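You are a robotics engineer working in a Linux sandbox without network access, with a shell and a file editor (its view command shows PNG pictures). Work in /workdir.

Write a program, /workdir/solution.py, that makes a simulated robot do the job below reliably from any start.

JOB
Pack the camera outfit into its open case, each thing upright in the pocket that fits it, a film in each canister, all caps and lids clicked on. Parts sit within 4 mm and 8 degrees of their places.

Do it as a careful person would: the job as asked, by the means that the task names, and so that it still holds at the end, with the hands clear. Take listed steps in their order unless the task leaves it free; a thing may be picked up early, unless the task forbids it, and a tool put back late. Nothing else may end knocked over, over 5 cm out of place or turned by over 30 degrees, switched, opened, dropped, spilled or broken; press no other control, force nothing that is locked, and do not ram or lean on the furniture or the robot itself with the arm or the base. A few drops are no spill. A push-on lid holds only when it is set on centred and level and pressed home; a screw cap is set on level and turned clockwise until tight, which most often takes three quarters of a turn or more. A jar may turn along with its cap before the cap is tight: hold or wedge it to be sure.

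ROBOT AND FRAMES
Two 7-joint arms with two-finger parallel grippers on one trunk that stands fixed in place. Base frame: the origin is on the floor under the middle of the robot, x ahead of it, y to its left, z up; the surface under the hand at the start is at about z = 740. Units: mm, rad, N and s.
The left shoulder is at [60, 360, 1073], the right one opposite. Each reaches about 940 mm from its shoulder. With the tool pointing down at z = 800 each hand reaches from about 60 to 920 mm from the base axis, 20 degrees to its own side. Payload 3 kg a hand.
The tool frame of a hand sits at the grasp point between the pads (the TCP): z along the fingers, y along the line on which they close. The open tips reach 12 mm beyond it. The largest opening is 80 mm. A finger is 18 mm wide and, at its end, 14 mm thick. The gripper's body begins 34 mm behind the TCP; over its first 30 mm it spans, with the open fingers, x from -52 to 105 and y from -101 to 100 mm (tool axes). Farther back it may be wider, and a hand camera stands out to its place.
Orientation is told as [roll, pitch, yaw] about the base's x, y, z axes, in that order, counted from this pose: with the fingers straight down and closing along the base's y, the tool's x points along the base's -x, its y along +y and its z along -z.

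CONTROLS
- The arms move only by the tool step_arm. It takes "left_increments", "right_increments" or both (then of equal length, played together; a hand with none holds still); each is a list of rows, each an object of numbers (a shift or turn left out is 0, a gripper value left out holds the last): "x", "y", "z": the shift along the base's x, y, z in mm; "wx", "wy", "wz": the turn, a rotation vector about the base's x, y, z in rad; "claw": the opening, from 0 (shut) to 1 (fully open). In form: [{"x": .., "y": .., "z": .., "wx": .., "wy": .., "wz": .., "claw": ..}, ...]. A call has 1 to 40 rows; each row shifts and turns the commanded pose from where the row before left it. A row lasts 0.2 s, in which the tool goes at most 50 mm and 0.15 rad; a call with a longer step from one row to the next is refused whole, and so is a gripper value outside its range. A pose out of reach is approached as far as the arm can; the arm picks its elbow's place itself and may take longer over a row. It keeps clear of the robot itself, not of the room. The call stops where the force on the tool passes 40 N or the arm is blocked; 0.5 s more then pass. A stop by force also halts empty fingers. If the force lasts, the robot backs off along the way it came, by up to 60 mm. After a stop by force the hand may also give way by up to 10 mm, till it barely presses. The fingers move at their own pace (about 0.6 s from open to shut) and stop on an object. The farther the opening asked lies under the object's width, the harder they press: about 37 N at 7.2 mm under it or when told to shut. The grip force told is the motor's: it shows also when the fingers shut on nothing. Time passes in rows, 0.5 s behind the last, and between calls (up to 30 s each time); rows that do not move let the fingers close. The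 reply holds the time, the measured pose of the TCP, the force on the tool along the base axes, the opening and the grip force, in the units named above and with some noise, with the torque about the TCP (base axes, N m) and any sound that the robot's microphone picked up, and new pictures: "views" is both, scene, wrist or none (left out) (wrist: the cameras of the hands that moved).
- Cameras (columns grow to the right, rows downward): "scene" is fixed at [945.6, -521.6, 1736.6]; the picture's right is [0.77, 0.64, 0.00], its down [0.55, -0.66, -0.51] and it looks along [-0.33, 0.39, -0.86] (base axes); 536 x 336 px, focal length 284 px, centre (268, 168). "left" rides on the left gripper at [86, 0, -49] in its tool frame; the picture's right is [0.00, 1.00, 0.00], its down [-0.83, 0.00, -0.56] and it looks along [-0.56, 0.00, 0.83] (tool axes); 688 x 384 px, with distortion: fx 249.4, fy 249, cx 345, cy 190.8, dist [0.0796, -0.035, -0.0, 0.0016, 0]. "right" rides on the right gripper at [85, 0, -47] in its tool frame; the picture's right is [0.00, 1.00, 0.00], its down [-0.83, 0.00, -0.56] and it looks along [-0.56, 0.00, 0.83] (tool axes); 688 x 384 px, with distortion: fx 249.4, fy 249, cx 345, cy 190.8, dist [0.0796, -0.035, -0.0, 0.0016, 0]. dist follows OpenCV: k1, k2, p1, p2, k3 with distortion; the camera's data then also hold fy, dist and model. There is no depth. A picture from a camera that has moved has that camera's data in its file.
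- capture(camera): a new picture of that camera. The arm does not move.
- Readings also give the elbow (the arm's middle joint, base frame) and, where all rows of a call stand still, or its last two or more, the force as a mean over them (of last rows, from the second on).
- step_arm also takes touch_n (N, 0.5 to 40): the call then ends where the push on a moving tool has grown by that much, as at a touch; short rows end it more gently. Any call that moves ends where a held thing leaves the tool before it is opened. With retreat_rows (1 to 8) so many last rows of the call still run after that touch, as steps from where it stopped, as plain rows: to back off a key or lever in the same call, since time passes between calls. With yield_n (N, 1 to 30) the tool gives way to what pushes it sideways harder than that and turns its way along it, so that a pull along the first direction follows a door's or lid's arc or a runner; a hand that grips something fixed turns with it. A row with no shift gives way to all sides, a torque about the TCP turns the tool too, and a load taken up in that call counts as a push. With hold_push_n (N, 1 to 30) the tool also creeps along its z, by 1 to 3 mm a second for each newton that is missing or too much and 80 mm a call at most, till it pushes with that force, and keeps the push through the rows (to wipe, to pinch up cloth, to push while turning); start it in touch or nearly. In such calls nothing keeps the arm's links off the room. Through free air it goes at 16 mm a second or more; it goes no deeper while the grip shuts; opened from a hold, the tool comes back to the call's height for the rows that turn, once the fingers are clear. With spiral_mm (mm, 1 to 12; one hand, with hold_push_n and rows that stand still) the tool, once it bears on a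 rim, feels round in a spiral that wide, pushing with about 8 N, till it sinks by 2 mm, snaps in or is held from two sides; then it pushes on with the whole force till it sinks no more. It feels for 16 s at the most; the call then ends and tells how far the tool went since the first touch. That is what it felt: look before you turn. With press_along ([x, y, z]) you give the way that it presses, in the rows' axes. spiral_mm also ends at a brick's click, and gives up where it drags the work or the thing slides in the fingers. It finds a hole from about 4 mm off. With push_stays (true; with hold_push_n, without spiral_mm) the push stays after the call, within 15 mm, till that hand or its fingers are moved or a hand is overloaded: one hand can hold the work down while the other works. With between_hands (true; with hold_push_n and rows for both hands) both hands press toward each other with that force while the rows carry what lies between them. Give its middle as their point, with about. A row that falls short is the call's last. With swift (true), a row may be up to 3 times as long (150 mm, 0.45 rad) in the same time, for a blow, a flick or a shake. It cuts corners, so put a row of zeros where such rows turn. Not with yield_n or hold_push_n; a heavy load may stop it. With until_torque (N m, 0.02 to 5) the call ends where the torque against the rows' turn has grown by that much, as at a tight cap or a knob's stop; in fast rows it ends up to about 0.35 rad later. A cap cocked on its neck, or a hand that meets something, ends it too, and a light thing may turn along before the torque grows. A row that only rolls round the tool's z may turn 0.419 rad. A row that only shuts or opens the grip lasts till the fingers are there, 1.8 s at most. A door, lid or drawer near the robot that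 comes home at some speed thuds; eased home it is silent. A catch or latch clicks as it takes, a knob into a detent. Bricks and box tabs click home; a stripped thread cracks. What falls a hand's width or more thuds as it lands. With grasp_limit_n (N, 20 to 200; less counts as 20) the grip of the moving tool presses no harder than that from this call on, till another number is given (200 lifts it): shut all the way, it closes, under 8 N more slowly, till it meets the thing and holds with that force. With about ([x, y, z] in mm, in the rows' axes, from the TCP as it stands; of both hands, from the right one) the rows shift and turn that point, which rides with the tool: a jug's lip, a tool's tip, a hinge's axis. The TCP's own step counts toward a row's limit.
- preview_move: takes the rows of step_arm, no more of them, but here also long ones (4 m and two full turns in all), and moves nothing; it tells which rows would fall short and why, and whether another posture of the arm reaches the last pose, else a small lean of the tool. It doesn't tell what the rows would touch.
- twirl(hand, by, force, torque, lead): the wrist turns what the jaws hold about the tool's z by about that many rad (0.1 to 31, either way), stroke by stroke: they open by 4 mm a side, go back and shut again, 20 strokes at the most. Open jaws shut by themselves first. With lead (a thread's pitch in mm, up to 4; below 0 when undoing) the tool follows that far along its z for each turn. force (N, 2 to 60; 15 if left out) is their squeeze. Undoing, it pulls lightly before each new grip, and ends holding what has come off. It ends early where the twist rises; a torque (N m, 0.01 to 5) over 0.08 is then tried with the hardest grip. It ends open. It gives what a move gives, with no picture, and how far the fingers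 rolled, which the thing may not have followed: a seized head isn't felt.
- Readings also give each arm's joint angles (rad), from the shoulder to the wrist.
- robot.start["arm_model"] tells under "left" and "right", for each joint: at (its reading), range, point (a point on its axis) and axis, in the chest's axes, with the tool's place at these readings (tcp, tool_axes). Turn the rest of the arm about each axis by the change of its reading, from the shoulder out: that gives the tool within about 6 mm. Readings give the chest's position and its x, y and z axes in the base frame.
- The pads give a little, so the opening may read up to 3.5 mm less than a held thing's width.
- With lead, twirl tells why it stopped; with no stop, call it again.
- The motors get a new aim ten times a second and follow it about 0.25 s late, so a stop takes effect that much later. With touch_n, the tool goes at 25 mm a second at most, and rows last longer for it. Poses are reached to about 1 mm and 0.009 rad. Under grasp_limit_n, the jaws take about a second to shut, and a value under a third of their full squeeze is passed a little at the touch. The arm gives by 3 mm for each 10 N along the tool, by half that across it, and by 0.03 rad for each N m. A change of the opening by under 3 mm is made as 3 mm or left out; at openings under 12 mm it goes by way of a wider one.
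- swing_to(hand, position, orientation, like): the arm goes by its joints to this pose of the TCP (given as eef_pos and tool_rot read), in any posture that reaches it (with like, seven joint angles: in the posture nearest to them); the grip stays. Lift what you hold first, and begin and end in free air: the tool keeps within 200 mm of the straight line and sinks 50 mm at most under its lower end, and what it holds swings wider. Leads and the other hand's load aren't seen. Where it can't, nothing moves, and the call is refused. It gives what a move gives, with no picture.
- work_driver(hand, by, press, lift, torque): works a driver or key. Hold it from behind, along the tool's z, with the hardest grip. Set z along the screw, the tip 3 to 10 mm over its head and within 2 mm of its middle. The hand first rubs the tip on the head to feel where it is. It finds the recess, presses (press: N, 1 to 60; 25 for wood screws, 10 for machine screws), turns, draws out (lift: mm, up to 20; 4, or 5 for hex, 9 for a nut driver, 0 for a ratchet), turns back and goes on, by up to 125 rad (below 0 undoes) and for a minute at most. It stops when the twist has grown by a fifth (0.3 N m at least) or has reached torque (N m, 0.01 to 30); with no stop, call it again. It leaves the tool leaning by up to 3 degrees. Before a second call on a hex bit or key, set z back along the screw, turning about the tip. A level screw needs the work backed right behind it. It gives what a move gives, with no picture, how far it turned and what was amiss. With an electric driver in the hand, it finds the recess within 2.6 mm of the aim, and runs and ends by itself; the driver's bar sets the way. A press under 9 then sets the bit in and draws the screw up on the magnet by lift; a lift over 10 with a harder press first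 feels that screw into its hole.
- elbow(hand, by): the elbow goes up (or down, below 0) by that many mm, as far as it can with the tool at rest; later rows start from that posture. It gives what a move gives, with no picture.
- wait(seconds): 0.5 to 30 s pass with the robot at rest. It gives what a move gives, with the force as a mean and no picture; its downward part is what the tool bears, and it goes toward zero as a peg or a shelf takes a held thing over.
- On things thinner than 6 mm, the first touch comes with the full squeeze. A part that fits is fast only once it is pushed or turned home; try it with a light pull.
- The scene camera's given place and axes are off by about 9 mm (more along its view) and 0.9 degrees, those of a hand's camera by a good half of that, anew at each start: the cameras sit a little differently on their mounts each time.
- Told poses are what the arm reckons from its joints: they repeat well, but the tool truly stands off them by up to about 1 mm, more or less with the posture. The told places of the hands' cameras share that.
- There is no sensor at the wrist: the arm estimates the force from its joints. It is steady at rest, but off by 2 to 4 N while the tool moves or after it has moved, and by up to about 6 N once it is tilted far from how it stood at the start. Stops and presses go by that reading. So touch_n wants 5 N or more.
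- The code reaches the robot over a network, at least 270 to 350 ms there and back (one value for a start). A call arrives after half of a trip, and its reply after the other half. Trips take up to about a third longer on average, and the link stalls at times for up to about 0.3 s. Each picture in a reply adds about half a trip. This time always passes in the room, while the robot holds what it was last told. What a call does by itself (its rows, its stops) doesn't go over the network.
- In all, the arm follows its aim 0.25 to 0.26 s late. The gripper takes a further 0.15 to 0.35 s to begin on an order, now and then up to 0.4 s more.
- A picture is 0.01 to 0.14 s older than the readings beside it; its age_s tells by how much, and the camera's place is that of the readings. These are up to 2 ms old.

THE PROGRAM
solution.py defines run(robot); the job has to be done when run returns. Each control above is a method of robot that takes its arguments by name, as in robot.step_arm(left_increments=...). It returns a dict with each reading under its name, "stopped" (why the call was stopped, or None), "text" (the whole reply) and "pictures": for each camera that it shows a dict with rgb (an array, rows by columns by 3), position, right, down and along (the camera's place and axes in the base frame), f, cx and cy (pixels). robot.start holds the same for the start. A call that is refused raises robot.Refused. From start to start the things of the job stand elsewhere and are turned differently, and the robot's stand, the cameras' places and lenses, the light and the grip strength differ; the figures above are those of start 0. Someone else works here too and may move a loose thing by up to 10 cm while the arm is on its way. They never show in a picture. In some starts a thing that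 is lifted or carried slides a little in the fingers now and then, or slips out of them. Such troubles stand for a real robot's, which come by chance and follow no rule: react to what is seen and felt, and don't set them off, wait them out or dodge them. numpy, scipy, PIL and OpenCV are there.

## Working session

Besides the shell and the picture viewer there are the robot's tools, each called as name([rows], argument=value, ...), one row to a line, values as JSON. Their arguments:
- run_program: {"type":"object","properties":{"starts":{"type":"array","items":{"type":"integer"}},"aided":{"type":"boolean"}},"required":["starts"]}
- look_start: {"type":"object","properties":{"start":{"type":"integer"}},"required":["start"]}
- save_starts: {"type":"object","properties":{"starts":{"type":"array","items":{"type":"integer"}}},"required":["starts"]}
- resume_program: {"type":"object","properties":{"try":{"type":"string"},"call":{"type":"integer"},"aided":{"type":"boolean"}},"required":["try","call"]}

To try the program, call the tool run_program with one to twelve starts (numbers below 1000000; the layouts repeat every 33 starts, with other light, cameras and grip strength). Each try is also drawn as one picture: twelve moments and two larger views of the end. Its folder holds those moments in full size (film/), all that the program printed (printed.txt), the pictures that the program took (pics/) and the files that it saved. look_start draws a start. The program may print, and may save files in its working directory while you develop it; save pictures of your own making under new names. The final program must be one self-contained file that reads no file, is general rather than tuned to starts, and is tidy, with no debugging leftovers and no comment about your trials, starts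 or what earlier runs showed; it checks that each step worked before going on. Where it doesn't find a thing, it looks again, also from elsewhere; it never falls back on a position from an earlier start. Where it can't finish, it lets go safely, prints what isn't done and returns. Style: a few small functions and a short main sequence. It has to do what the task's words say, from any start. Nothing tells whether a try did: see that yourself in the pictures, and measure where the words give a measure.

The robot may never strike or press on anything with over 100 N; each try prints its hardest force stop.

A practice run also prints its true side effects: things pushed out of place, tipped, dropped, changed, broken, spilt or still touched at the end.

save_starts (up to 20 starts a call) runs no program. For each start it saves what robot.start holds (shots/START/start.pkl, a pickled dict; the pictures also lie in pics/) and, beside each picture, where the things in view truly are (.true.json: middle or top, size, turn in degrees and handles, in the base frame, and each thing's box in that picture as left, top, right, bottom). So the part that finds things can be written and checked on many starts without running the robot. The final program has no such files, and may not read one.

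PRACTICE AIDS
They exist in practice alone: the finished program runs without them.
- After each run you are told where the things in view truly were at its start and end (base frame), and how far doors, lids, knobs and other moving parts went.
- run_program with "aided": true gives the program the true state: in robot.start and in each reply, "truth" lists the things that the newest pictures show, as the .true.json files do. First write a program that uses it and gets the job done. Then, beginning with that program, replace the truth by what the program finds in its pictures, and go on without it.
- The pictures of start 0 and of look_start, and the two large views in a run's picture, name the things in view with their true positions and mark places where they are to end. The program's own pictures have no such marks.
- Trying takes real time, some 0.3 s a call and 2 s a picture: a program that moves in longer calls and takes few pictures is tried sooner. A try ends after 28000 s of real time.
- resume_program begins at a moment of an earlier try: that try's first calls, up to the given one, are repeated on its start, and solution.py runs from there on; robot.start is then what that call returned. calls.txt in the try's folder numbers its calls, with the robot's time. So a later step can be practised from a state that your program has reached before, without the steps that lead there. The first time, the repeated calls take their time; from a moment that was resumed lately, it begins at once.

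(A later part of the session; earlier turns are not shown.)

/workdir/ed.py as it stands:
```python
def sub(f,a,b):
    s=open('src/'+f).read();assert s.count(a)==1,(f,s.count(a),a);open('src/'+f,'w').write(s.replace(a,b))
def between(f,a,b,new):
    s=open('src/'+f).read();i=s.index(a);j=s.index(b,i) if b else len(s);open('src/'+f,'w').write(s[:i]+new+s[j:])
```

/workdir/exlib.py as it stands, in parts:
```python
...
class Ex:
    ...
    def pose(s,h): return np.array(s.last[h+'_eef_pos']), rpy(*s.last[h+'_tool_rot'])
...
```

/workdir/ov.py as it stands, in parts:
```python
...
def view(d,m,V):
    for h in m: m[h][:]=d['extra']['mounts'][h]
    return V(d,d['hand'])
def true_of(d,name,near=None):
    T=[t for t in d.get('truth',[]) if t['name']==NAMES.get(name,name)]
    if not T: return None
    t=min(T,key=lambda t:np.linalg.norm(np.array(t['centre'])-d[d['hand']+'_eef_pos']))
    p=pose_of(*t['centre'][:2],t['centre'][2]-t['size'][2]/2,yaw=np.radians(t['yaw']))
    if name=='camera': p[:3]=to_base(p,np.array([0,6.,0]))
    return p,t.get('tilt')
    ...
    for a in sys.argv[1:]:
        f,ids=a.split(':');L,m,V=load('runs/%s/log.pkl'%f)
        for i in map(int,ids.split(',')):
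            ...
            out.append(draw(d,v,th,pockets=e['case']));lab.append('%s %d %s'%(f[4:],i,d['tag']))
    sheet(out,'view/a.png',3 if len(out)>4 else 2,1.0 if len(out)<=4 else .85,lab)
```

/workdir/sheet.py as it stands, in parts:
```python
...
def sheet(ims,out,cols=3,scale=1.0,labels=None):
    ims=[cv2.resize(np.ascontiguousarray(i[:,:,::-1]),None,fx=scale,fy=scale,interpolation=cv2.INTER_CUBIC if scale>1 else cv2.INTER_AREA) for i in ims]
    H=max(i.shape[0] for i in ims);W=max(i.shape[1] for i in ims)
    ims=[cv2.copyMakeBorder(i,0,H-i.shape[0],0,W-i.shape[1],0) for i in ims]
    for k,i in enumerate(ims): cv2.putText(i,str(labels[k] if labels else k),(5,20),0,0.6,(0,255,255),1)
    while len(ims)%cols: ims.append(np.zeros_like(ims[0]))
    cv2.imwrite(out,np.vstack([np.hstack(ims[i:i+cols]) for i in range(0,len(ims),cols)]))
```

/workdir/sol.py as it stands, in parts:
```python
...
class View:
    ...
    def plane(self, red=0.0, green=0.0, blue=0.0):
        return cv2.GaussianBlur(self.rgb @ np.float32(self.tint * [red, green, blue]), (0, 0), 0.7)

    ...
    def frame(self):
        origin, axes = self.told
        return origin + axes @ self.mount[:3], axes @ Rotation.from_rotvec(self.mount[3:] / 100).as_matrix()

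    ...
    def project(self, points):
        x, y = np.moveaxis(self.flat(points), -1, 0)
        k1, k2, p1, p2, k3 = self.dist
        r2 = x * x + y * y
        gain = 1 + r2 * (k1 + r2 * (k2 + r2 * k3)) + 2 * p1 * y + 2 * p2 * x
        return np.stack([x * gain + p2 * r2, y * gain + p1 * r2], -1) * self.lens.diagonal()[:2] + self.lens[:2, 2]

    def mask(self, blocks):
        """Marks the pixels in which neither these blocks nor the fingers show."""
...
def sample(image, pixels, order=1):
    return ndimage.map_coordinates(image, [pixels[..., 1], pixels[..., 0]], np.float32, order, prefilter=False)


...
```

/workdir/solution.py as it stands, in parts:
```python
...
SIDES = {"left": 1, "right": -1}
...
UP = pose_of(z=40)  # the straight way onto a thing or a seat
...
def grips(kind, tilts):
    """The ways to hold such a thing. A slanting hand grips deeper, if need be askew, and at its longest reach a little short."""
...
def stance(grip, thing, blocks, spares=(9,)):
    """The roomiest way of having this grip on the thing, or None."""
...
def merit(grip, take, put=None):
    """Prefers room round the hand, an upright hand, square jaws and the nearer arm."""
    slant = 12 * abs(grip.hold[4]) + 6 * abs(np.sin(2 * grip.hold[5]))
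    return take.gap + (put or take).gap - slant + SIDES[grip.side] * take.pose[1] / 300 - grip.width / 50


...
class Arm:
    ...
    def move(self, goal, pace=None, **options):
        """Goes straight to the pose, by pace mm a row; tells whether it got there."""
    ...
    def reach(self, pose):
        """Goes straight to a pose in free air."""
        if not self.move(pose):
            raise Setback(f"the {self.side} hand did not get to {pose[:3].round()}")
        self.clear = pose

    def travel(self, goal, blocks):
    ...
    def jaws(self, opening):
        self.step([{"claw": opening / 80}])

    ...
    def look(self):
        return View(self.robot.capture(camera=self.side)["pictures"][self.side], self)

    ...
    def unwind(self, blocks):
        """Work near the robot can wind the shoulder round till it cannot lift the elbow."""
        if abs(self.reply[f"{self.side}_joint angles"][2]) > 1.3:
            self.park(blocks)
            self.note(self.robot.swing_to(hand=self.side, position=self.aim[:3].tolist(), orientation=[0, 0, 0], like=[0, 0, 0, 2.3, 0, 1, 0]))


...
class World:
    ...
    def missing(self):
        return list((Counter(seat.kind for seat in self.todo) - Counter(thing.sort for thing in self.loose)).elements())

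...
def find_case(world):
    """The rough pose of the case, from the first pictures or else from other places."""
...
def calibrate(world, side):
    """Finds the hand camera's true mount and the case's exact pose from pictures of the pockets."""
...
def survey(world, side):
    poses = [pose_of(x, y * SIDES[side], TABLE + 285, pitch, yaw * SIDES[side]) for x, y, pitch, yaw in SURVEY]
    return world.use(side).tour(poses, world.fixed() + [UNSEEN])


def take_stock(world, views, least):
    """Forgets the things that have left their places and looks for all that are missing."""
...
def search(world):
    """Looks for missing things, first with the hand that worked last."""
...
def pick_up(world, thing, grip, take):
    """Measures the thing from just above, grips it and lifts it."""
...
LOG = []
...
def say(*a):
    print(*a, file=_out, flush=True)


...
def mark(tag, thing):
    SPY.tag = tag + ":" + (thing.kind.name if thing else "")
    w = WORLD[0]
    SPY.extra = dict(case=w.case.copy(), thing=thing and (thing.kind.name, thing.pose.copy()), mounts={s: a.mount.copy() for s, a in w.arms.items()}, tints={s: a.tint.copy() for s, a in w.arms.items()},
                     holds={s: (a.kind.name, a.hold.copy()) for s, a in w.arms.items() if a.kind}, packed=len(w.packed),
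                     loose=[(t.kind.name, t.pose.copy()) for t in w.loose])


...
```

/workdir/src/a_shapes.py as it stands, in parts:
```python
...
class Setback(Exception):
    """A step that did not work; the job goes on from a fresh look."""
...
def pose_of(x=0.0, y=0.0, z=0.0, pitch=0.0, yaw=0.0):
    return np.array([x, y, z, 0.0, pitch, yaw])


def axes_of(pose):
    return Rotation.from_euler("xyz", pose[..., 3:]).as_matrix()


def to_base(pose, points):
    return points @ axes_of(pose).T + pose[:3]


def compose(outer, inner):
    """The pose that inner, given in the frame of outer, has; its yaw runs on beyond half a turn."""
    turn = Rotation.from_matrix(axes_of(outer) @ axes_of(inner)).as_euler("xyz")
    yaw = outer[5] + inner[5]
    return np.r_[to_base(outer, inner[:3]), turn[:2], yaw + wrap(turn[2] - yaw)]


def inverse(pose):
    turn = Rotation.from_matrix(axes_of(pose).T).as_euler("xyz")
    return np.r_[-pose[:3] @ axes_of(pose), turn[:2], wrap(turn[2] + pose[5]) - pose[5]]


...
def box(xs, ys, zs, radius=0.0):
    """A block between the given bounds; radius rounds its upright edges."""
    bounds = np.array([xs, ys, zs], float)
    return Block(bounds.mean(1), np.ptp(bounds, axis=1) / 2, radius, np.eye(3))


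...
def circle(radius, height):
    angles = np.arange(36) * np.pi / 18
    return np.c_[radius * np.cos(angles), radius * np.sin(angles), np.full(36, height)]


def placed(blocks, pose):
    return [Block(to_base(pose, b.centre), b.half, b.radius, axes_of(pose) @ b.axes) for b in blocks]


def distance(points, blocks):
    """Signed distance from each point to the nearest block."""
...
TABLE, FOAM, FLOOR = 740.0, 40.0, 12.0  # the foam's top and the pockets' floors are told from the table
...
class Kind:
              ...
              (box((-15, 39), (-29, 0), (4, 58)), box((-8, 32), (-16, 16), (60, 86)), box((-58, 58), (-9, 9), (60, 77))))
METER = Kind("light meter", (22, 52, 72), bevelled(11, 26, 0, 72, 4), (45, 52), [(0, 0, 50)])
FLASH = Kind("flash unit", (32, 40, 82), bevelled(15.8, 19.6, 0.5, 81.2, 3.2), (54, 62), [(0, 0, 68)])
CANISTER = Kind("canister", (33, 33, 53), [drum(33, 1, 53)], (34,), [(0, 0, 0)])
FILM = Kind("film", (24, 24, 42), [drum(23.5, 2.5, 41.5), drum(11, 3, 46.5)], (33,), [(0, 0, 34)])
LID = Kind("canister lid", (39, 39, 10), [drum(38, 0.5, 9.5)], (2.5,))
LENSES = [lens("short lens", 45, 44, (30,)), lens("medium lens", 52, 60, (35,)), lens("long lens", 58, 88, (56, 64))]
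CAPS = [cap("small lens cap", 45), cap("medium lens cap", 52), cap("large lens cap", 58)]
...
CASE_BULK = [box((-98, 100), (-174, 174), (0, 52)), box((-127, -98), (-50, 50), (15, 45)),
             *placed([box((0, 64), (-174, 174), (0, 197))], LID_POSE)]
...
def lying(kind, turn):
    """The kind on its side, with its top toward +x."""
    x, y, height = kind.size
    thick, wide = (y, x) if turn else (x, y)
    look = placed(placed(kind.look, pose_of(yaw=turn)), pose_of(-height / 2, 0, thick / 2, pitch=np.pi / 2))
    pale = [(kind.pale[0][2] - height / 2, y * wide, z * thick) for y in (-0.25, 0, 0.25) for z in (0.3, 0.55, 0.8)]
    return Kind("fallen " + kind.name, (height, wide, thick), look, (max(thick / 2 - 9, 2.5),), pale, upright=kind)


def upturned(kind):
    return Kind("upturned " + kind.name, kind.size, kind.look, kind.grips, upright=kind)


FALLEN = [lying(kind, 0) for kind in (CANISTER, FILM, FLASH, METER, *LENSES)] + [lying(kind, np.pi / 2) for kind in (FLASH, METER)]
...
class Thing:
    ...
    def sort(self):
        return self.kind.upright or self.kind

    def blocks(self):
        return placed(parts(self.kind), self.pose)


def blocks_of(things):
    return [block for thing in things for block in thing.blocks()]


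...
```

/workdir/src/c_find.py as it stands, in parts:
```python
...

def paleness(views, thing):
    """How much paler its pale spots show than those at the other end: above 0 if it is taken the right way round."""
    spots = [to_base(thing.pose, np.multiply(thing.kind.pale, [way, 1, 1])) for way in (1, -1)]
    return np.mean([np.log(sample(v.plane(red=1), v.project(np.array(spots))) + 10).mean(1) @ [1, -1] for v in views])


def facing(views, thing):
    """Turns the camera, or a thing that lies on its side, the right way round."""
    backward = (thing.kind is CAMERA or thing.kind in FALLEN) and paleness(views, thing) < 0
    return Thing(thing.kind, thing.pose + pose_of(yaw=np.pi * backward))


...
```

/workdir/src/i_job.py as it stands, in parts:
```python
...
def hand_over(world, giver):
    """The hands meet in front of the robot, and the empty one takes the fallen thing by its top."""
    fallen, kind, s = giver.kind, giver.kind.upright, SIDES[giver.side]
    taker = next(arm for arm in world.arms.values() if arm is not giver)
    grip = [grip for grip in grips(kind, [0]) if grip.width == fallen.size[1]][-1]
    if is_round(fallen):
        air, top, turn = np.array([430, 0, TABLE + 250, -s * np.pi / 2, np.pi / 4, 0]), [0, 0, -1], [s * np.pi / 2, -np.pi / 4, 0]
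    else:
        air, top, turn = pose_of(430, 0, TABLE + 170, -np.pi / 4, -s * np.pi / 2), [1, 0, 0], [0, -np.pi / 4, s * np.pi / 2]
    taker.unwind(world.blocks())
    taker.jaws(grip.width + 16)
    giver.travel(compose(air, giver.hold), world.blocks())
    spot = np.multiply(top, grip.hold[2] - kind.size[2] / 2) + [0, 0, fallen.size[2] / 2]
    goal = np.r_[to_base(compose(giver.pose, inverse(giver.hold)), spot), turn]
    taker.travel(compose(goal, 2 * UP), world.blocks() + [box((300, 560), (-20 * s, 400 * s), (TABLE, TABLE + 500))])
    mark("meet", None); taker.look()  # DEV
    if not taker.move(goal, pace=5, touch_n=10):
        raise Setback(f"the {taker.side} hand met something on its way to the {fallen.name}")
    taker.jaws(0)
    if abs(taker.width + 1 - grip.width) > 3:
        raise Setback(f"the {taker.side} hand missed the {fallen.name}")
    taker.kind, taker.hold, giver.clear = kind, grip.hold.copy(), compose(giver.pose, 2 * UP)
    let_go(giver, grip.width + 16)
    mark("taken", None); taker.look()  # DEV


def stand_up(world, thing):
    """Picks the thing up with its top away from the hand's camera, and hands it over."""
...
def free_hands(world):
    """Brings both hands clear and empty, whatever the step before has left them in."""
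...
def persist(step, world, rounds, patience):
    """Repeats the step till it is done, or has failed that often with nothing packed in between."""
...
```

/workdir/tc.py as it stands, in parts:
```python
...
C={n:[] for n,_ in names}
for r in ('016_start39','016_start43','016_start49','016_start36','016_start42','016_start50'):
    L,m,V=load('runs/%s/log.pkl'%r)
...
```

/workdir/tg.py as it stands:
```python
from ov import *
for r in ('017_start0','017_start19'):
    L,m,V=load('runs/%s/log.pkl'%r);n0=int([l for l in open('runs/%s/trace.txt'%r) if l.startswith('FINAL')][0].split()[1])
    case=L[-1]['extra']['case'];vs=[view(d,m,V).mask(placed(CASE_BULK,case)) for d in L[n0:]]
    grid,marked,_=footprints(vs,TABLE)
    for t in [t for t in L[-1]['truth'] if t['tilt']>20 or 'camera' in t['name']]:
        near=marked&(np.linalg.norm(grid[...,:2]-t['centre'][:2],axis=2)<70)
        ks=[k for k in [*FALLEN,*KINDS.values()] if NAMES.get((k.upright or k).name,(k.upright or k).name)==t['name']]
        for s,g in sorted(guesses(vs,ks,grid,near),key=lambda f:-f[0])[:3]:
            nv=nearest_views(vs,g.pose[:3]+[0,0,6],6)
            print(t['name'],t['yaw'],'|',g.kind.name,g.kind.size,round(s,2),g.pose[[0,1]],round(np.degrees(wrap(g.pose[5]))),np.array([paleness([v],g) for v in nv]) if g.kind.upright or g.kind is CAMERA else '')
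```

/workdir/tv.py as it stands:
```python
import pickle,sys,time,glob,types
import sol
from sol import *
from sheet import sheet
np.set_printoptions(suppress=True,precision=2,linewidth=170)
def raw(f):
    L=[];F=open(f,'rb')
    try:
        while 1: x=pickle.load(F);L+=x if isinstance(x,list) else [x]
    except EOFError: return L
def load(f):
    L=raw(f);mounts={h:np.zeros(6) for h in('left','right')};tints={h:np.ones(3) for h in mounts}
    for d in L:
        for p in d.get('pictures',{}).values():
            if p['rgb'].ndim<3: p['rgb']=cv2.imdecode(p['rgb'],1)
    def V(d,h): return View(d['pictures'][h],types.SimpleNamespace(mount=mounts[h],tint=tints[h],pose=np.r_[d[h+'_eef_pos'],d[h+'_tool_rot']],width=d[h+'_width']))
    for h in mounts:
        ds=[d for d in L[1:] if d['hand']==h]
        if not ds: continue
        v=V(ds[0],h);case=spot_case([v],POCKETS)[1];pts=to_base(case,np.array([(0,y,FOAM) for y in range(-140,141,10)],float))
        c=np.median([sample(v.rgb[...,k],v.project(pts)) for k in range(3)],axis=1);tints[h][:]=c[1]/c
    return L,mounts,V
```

```bash
cd /workdir && python - <<'E'
from ed import *
sub('a_shapes.py','''    pale = [(kind.pale[0][2] - height / 2, y * wide, z * thick) for y in (-0.25, 0, 0.25) for z in (0.3, 0.55, 0.8)]
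''','''    level = kind.pale[0][2]
    pale = circle(0.5 if level else 0.2, level - height / 2)[::3, ::-1] * [1, wide, thick] + [0, 0, thick / 2]
''')
between('c_find.py','def paleness(','def facing(','''def paleness(view, thing):
    """How much paler its pale spots show than those at the other end: above 0 if it is taken the right way round."""
    spots = to_base(thing.pose, np.multiply(thing.kind.pale, [[[1, 1, 1]], [[-1, 1, 1]]]))
    nearest = np.linalg.norm(spots[0] - view.frame()[0], axis=1).argsort()[:4]
    return np.log(sample(view.plane(red=1), view.project(spots[:, nearest])) + 10).mean(1) @ [1, -1]


''')
sub('c_find.py','and paleness(views, thing) < 0','and sum(paleness(view, thing) for view in views) < 0')
E
sh build.sh; sed -i 's/paleness(\[v\],g)/paleness(v,g)/;s/\[:3\]:$/[:1]:/' tg.py; python tg.py
```

```text
film camera 81.0 | camera (128, 34, 68) 0.56 [567.09 295.72] 81 [ 0.78  0.52  0.66  1.11  0.92 -1.44]
flash unit 172.0 | fallen flash unit (82, 32, 40) 0.83 [703.62 253.8 ] -98 [0.76 0.74 0.57 1.14 0.65 0.66]
film roll -8.0 | fallen film (42, 24, 24) 0.7 [413.34  46.02] -99 [ 0.67  0.59  0.65 -2.34  0.59]
film canister -22.0 | fallen canister (53, 33, 33) 0.59 [408.89 -50.36] 69 [-0.46  1.6  -0.05 -0.39  1.77]
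film camera 61.0 | camera (128, 34, 68) 0.58 [507.97 629.28] 61 [0.85 0.9  0.09 0.89 0.   0.  ]
light meter 48.0 | fallen light meter (72, 22, 52) 0.76 [474.76 403.63] 138 [ 0.03  0.03  0.06 -0.04]
flash unit -79.0 | fallen flash unit (82, 32, 40) 0.82 [755.25 471.83] 11 [0.63 0.9  0.96 0.8  0.85]
medium lens -113.0 | fallen medium lens (60, 52, 52) 0.54 [607.03 436.59] -24 [1.19 1.15 1.35 0.54 1.19 0.98]
film canister 113.0 | fallen canister (53, 33, 33) 0.67 [ 688.47 -447.57] -157 [ 0.16 -0.34  0.24 -0.11  2.09  0.56]
```

```bash
cd /workdir && cat > th.py <<'E'
from ov import *
out=[]
for name,nrm,half in (('light meter',0,11),('flash unit',1,20),('film',0,12)):
  C=[]
  for r in ('016_start39','016_start43','016_start49','016_start42'):
    L,m,V=load('runs/%s/log.pkl'%r)
    for d in L[1:]:
        if not d['tag'].startswith(('hover','lifted','set')) or not d.get('extra'): continue
        t=true_of(d,name)
        if not t: continue
        v=view(d,m,V);eye=(v.frame()[0]-t[0][:3])@axes_of(t[0])-[0,0,35];D=np.linalg.norm(eye)
        p=t[0].copy()
        if name=='film': p[5]+=np.arctan2(eye[1],eye[0]);eye=np.array([np.hypot(*eye[:2]),0,eye[2]])
        sg=1 if nrm==0 else -1
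        Z,U=np.mgrid[90:-5:-.4,-35:35:.4];P=np.stack([np.full(U.shape,half*sg),U,Z] if nrm==0 else [U,np.full(U.shape,half*sg),Z],-1)
        px=v.project(to_base(p,P));v.mask([])
        fr=sample(v.free,px[::6,::6]).mean()
        C.append((fr*eye[nrm]*sg/D/(D+100),np.dstack([sample(v.rgb[...,k],px) for k in range(3)])))
  C.sort(key=lambda c:-c[0])
  for c in C[:2]:
    im=np.clip(c[1]*1.4,0,255).astype(np.uint8).copy()
    for z in range(0,90,10): cv2.putText(im,str(z),(0,int((90-z)/.4)+4),0,.35,(255,0,0),1);cv2.line(im,(18,int((90-z)/.4)),(30,int((90-z)/.4)),(255,0,0))
    out.append(im)
sheet(out,'view/a.png',6,1.3,['']*6)
E
python th.py
```

```text
(no output)
```

View /workdir/view/a.png

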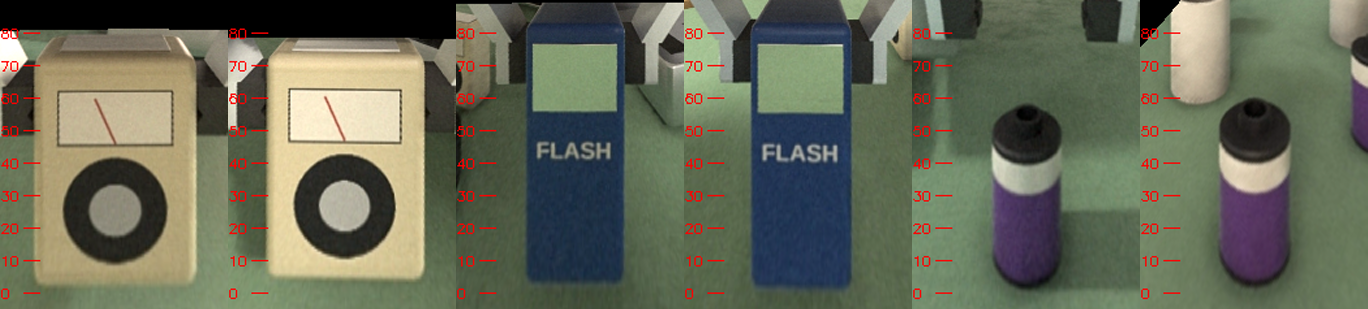

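```bash
cd /workdir && python - <<'E'
from ed import *
sub('a_shapes.py','[(0, 0, 50)]','[(0, 0, 58)]')
sub('a_shapes.py','[(0, 0, 68)]','[(0, 0, 66)]')
sub('a_shapes.py','[(0, 0, 34)]','[(0, 0, 35)]')
between('c_find.py','def paleness(','def facing(','''def paleness(view, thing):
    """How much paler its pale spots show than those at the other end: above 0 if it is taken the right way round."""
    spots = to_base(thing.pose, np.multiply(thing.kind.pale, [[[1, 1, 1]], [[-1, 1, 1]]]))
    pixels = view.project(spots[:, np.linalg.norm(spots[0] - view.frame()[0], axis=1).argsort()[:6]])
    pale, other = np.log(sample(view.plane(red=1), pixels) + 10)
    return np.mean((pale - other) * sample(view.free, pixels).min(0))


''')
between('i_job.py','    taker.unwind(world.blocks())','    if not taker.move(goal','''    taker.unwind(world.blocks())
    taker.jaws(grip.width + 16)
    giver.travel(compose(air, giver.hold), world.blocks())
    held = Thing(fallen, compose(giver.pose, inverse(giver.hold)))
    goal = np.r_[to_base(held.pose, np.multiply(top, grip.hold[2] - kind.size[2] / 2) + [0, 0, fallen.size[2] / 2]), turn]
    taker.travel(compose(goal, 2 * UP), world.blocks() + [box((300, 560), (-20 * s, 400 * s), (TABLE, TABLE + 500))])
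    mark("meet", held); say("pale", fallen in FALLEN and [paleness(arm.look().mask([]), held) for arm in (giver, taker)])  # DEV
    if fallen in FALLEN and sum(paleness(arm.look().mask([]), held) for arm in (giver, taker)) < -0.15:
        giver.hold = compose(pose_of(yaw=np.pi), giver.hold)
        raise Setback(f"the {fallen.name} lay the other way round")
''')
E
sh dev.sh; python tg.py; cat > dev_x.py <<'E'


def topple(world, kind, tilt, height):
    ways = [(t, g, k) for t in world.loose if t.kind is kind for g in grips(kind, [0]) if (k := stance(g, t, world.blocks(), (16, 9)))]
    if not ways: return say("cannot", kind.name)
    thing, grip, take = max(ways, key=lambda w: merit(*w[1:]))
    arm = pick_up(world, thing, grip, take)
    if kind is LID or kind in CAPS:   # turn it over by the hand-over itself
        arm.kind = upturned(kind); hand_over(world, arm); free_hands(world); say("FLIPPED", kind.name)
        world.loose[-1].kind = upturned(kind)
        return
    others = placed(CASE_BULK, world.case) + blocks_of(world.loose)
    spots = world.mat[(np.hypot(world.mat[:, 0] - 60, world.mat[:, 1] - 360 * SIDES[arm.side]) < 700) & (world.mat[:, 0] > 380) & (np.abs(world.mat[:, 1]) < 470)]
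    room = distance(spots + [0, 0, 5], others).clip(None, 110) - np.linalg.norm(spots - thing.pose[:3], axis=1) / 30
    put = next(p for i in (-room).argsort() if (p := stance(grip, Thing(kind, pose_of(*spots[i], yaw=thing.pose[5])), world.blocks(), (16,))))
    goal = compose(put.pose, arm.hold) + pose_of(z=height)
    arm.travel(goal, world.blocks())
    arm.move(goal + pose_of(pitch=tilt)); arm.kind = None; arm.jaws(min(arm.width + 30, 80)); arm.reach(goal + pose_of(z=60))
    say("TOPPLED", kind.name, put.pose[:2].round(), height, tilt)
    world.loose.append(Thing(Kind("pad", (90, 90, 50), [], ()), put.pose))


def mend(world):
    free_hands(world); search(world)
    fallen = [thing for thing in world.loose if thing.kind.upright]
    if fallen: stand_up(world, fallen[0])
    return not fallen and not world.missing()


def _run(robot):
    world = World(robot)
    find_case(world)
    take_stock(world, [view for side in SIDES for view in calibrate(world, side) + survey(world, side)], 0.3)
    world.home = world.case
    for kind, tilt in ((FLASH, .7), (METER, .7), (LENSES[2], 1), (LENSES[1], 1), (LENSES[0], 1.1), (CANISTER, .8), (FILM, .8), (LID, 0), (CAPS[2], 0)):
        try:
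            free_hands(world); topple(world, kind, tilt, 40)
        except Setback as e: say("SETBACK", e)
    world.loose = [t for t in world.loose if t.kind.name != "pad"]
    say("FINAL", len(LOG))
    persist(mend, world, 25, 8)
    persist(withdraw, world, 4, 4)
E
cat dev_x.py >> solution.py
```

```text
film camera 81.0 | camera (128, 34, 68) 0.56 [567.09 295.72] 81 [0.78 0.52 0.66 1.11 0.92 0.  ]
flash unit 172.0 | fallen flash unit (82, 32, 40) 0.83 [703.62 253.8 ] -98 [0.66 0.65 0.49 0.27 0.52 0.66]
film roll -8.0 | fallen film (42, 24, 24) 0.7 [413.34  46.02] -99 [0.61 0.3  0.61 0.   0.34]
film canister -22.0 | fallen canister (53, 33, 33) 0.59 [408.89 -50.36] 69 [-0.46  1.55 -0.07 -0.37  1.72]
film camera 61.0 | camera (128, 34, 68) 0.58 [507.97 629.28] 61 [0.   0.9  0.04 0.89 0.   0.  ]
light meter 48.0 | fallen light meter (72, 22, 52) 0.76 [474.76 403.63] 138 [ 0.03 -0.02  0.09 -0.05]
flash unit -79.0 | fallen flash unit (82, 32, 40) 0.82 [755.25 471.83] 11 [0.53 0.73 0.72 0.71 0.66]
medium lens -113.0 | fallen medium lens (60, 52, 52) 0.54 [607.03 436.59] -24 [0.96 0.87 1.14 0.4  0.93 0.74]
film canister 113.0 | fallen canister (53, 33, 33) 0.67 [ 688.47 -447.57] -157 [ 0.18 -0.34  0.23 -0.13  0.    0.53]
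```

run_program(starts=[0,4,7,19], aided=true)

```text
start 0: the program ran to its end; ended at 1919 s after 980 calls; force stops 0; side effects: none; picture: runs/018_start0/film.png
truly, at the start (base frame, mm): film camera middle [574.0, 295.0, 783.0], turned 81.0 degrees; light meter middle [832.0, 178.0, 776.0], turned 89.0 degrees; flash unit middle [707.0, 277.0, 781.0], turned 169.0 degrees; short lens middle [428.0, 434.0, 762.0], turned 89.0 degrees; medium lens middle [679.0, 447.0, 770.0], turned -86.0 degrees; long lens middle [352.0, 264.0, 784.0], turned -75.0 degrees; film canister middle [949.0, -346.0, 766.0], turned 102.0 degrees; film roll middle [734.0, -278.0, 763.0], turned -74.0 degrees; film canister middle [843.0, -228.0, 766.0], turned 138.0 degrees; film roll middle [656.0, -502.0, 763.0], turned -86.0 degrees; film canister middle [679.0, -417.0, 766.0], turned -1.0 degrees; film roll middle [583.0, -321.0, 763.0], turned 85.0 degrees; small lens cap middle [760.0, -509.0, 746.0], turned 171.0 degrees; medium lens cap middle [592.0, -256.0, 746.0], turned -144.0 degrees; large lens cap middle [456.0, -496.0, 746.0], turned -157.0 degrees; canister lid middle [448.0, -359.0, 745.0], turned 87.0 degrees
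truly, at the end (base frame, mm): film camera middle [574.0, 295.0, 783.0], turned 81.0 degrees; light meter middle [832.0, 178.0, 776.0], turned 89.0 degrees; flash unit middle [491.0, 85.0, 781.0], turned -145.0 degrees; short lens middle [397.0, -60.0, 762.0], turned 40.0 degrees; medium lens middle [769.0, 412.0, 770.0], turned -83.0 degrees; long lens middle [397.0, 214.0, 784.0], turned -76.0 degrees; film canister middle [949.0, -346.0, 766.0], turned 102.0 degrees; film roll middle [734.0, -278.0, 763.0], turned -74.0 degrees; film canister middle [843.0, -228.0, 766.0], turned 138.0 degrees; film roll middle [416.0, 60.0, 752.0], turned -12.0 degrees; film canister middle [469.0, -11.0, 767.0], turned 88.0 degrees; film roll middle [583.0, -321.0, 763.0], turned 85.0 degrees; small lens cap middle [760.0, -509.0, 746.0], turned 171.0 degrees; medium lens cap middle [592.0, -256.0, 746.0], turned -144.0 degrees; large lens cap middle [442.0, 57.0, 759.0], turned -172.0 degrees; canister lid middle [448.0, -359.0, 745.0], turned 87.0 degrees
setback: the large lens cap does not stand where it was put
setback: the fallen film is not where it was
setback: the hand met something on its way to the fallen film
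setback: the hand met something on its way to the fallen film
setback: the fallen film is not where it was
setback: the fallen film is not where it was
setback: the hand met something on its way to the fallen film
setback: the fallen film is not where it was

start 4: the program ran to its end; ended at 986 s after 470 calls; force stops 0; side effects: none; picture: runs/018_start4/film.png
truly, at the start (base frame, mm): film camera middle [619.0, 430.0, 783.0], turned -70.0 degrees; light meter middle [832.0, 305.0, 776.0], turned -14.0 degrees; flash unit middle [429.0, 356.0, 781.0], turned -86.0 degrees; short lens middle [671.0, 568.0, 762.0], turned 130.0 degrees; medium lens middle [747.0, 462.0, 770.0], turned 142.0 degrees; long lens middle [749.0, 332.0, 784.0], turned -144.0 degrees; film canister middle [591.0, -184.0, 766.0], turned 50.0 degrees; film roll middle [370.0, -212.0, 763.0], turned -69.0 degrees; film canister middle [667.0, -453.0, 766.0], turned -132.0 degrees; film roll middle [709.0, -211.0, 763.0], turned 42.0 degrees; film canister middle [657.0, -154.0, 766.0], turned -87.0 degrees; film roll middle [389.0, -309.0, 763.0], turned -39.0 degrees; small lens cap middle [734.0, -411.0, 746.0], turned 89.0 degrees; medium lens cap middle [477.0, -281.0, 746.0], turned -31.0 degrees; large lens cap middle [369.0, -108.0, 746.0], turned -14.0 degrees; canister lid middle [849.0, -241.0, 745.0], turned 69.0 degrees
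truly, at the end (base frame, mm): film camera middle [619.0, 430.0, 783.0], turned -70.0 degrees; flash unit middle [444.0, -107.0, 781.0], turned 146.0 degrees; short lens middle [420.0, 60.0, 762.0], turned 40.0 degrees; long lens middle [444.0, 155.0, 784.0], turned 149.0 degrees; film canister middle [591.0, -184.0, 766.0], turned 50.0 degrees; film roll middle [370.0, -212.0, 763.0], turned -69.0 degrees; film canister middle [492.0, 252.0, 767.0], turned -21.0 degrees; film roll middle [347.0, 133.0, 763.0], turned 109.0 degrees; film canister middle [657.0, -154.0, 766.0], turned -87.0 degrees; film roll middle [389.0, -309.0, 763.0], turned -39.0 degrees; small lens cap middle [734.0, -411.0, 746.0], turned 89.0 degrees; medium lens cap middle [477.0, -281.0, 746.0], turned -31.0 degrees; large lens cap middle [374.0, -55.0, 746.0], turned -21.0 degrees; canister lid middle [849.0, -241.0, 745.0], turned 69.0 degrees; canister lid middle [506.0, -204.0, 745.0], turned 27.0 degrees; canister lid middle [469.0, -15.0, 745.0], turned 175.0 degrees

start 7: the program ran to its end; ended at 1034 s after 498 calls; force stops 1, the hardest at 40 N; side effects: outfit flash is still touched; picture: runs/018_start7/film.png
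truly, at the start (base frame, mm): film camera middle [670.0, 494.0, 783.0], turned 89.0 degrees; light meter middle [802.0, 334.0, 776.0], turned -169.0 degrees; flash unit middle [782.0, 540.0, 781.0], turned -158.0 degrees; short lens middle [719.0, 311.0, 762.0], turned -85.0 degrees; medium lens middle [441.0, 461.0, 770.0], turned 120.0 degrees; long lens middle [916.0, 211.0, 784.0], turned 26.0 degrees; film canister middle [431.0, 62.0, 766.0], turned -1.0 degrees; film roll middle [913.0, -306.0, 763.0], turned -71.0 degrees; film canister middle [595.0, -421.0, 766.0], turned -105.0 degrees; film roll middle [877.0, -48.0, 763.0], turned 93.0 degrees; film canister middle [540.0, -186.0, 766.0], turned -104.0 degrees; film roll middle [753.0, -320.0, 763.0], turned 90.0 degrees; small lens cap middle [503.0, -263.0, 746.0], turned -90.0 degrees; medium lens cap middle [532.0, -343.0, 746.0], turned -163.0 degrees; large lens cap middle [629.0, -332.0, 746.0], turned 119.0 degrees; canister lid middle [852.0, -318.0, 745.0], turned -104.0 degrees
truly, at the end (base frame, mm): film camera middle [670.0, 494.0, 783.0], turned 89.0 degrees; light meter middle [422.0, -13.0, 776.0], turned 111.0 degrees; flash unit middle [427.0, -46.0, 978.0], turned 90.0 degrees; short lens middle [516.0, 490.0, 762.0], turned -51.0 degrees; medium lens middle [347.0, -86.0, 770.0], turned 22.0 degrees; long lens middle [916.0, 211.0, 784.0], turned 26.0 degrees; film canister middle [431.0, 62.0, 766.0], turned -1.0 degrees; film roll middle [913.0, -306.0, 763.0], turned -71.0 degrees; film canister middle [468.0, 132.0, 767.0], turned -136.0 degrees; film roll middle [877.0, -48.0, 763.0], turned 93.0 degrees; film canister middle [540.0, -186.0, 766.0], turned -104.0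 degrees; film roll middle [348.0, 38.0, 763.0], turned 157.0 degrees; small lens cap middle [503.0, -263.0, 746.0], turned -90.0 degrees; medium lens cap middle [532.0, -343.0, 746.0], turned -163.0 degrees; large lens cap middle [370.0, 130.0, 746.0], turned 154.0 degrees; canister lid middle [444.0, -85.0, 745.0], turned 84.0 degrees
setback: the left hand did not get to [520. 379. 930.]
setback: the left hand did not get to [520. 379. 930.]
setback: the left hand did not get to [520. 379. 930.]
setback: the left hand did not get to [520. 379. 930.]
setback: the left hand did not get to [520. 379. 930.]
setback: the left hand did not get to [520. 380. 930.]
setback: the left hand did not get to [520. 379. 930.]
setback: the left hand did not get to [520. 379. 930.]
setback: the left hand did not get to [520. 379. 930.]
setback: the left hand did not get to [520. 379. 930.]
setback: the left hand did not get to [520. 379. 930.]
setback: the left hand did not get to [520. 379. 930.]

start 19: the program ran to its end; ended at 1293 s after 610 calls; force stops 0; side effects: outfit can is still touched; picture: runs/018_start19/film.png
truly, at the start (base frame, mm): film camera middle [514.0, 626.0, 783.0], turned 61.0 degrees; light meter middle [509.0, 372.0, 776.0], turned 63.0 degrees; flash unit middle [730.0, 513.0, 781.0], turned -79.0 degrees; short lens middle [404.0, 272.0, 762.0], turned 40.0 degrees; medium lens middle [590.0, 381.0, 770.0], turned -99.0 degrees; long lens middle [882.0, 372.0, 784.0], turned -18.0 degrees; film canister middle [855.0, -228.0, 766.0], turned -132.0 degrees; film roll middle [763.0, -204.0, 763.0], turned 145.0 degrees; film canister middle [818.0, -327.0, 766.0], turned 169.0 degrees; film roll middle [662.0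, -144.0, 763.0], turned -24.0 degrees; film canister middle [398.0, -164.0, 766.0], turned -109.0 degrees; film roll middle [592.0, -406.0, 763.0], turned -123.0 degrees; small lens cap middle [588.0, -207.0, 746.0], turned -5.0 degrees; medium lens cap middle [437.0, 174.0, 746.0], turned -11.0 degrees; large lens cap middle [407.0, -51.0, 746.0], turned 13.0 degrees; canister lid middle [756.0, -103.0, 745.0], turned 125.0 degrees
truly, at the end (base frame, mm): film camera middle [514.0, 626.0, 783.0], turned 61.0 degrees; light meter middle [492.0, -37.0, 776.0], turned 0.0 degrees; flash unit middle [347.0, -14.0, 781.0], turned -145.0 degrees; short lens middle [347.0, 106.0, 762.0], turned -135.0 degrees; medium lens middle [493.0, -202.0, 770.0], turned 146.0 degrees; long lens middle [882.0, 372.0, 784.0], turned -18.0 degrees; film canister middle [855.0, -228.0, 766.0], turned -132.0 degrees; film roll middle [763.0, -204.0, 763.0], turned 145.0 degrees; film canister middle [432.0, 42.0, 978.0], turned 36.0 degrees; film roll middle [662.0, -144.0, 763.0], turned -24.0 degrees; film canister middle [398.0, -164.0, 766.0], turned -109.0 degrees; film roll middle [421.0, -87.0, 763.0], turned -44.0 degrees; small lens cap middle [588.0, -207.0, 746.0], turned -5.0 degrees; medium lens cap middle [437.0, 174.0, 746.0], turned -11.0 degrees; large lens cap middle [421.0, 35.0, 746.0], turned -153.0 degrees; canister lid middle [756.0, -103.0, 745.0], turned 125.0 degrees
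setback: the left hand missed the fallen short lens
setback: the fallen film is not where it was
setback: the fallen canister is not where it was
setback: the right hand did not get to [ 520. -370.  930.]
setback: the right hand did not get to [ 520. -370.  930.]
setback: the right hand did not get to [ 520. -370.  930.]
setback: the right hand did not get to [ 520. -370.  930.]
setback: the right hand did not get to [ 520. -370.  930.]
setback: the right hand did not get to [ 520. -370.  930.]
setback: the right hand did not get to [ 520. -370.  930.]
setback: the right hand did not get to [ 520. -370.  930.]
setback: the right hand did not get to [ 520. -370.  930.]
```

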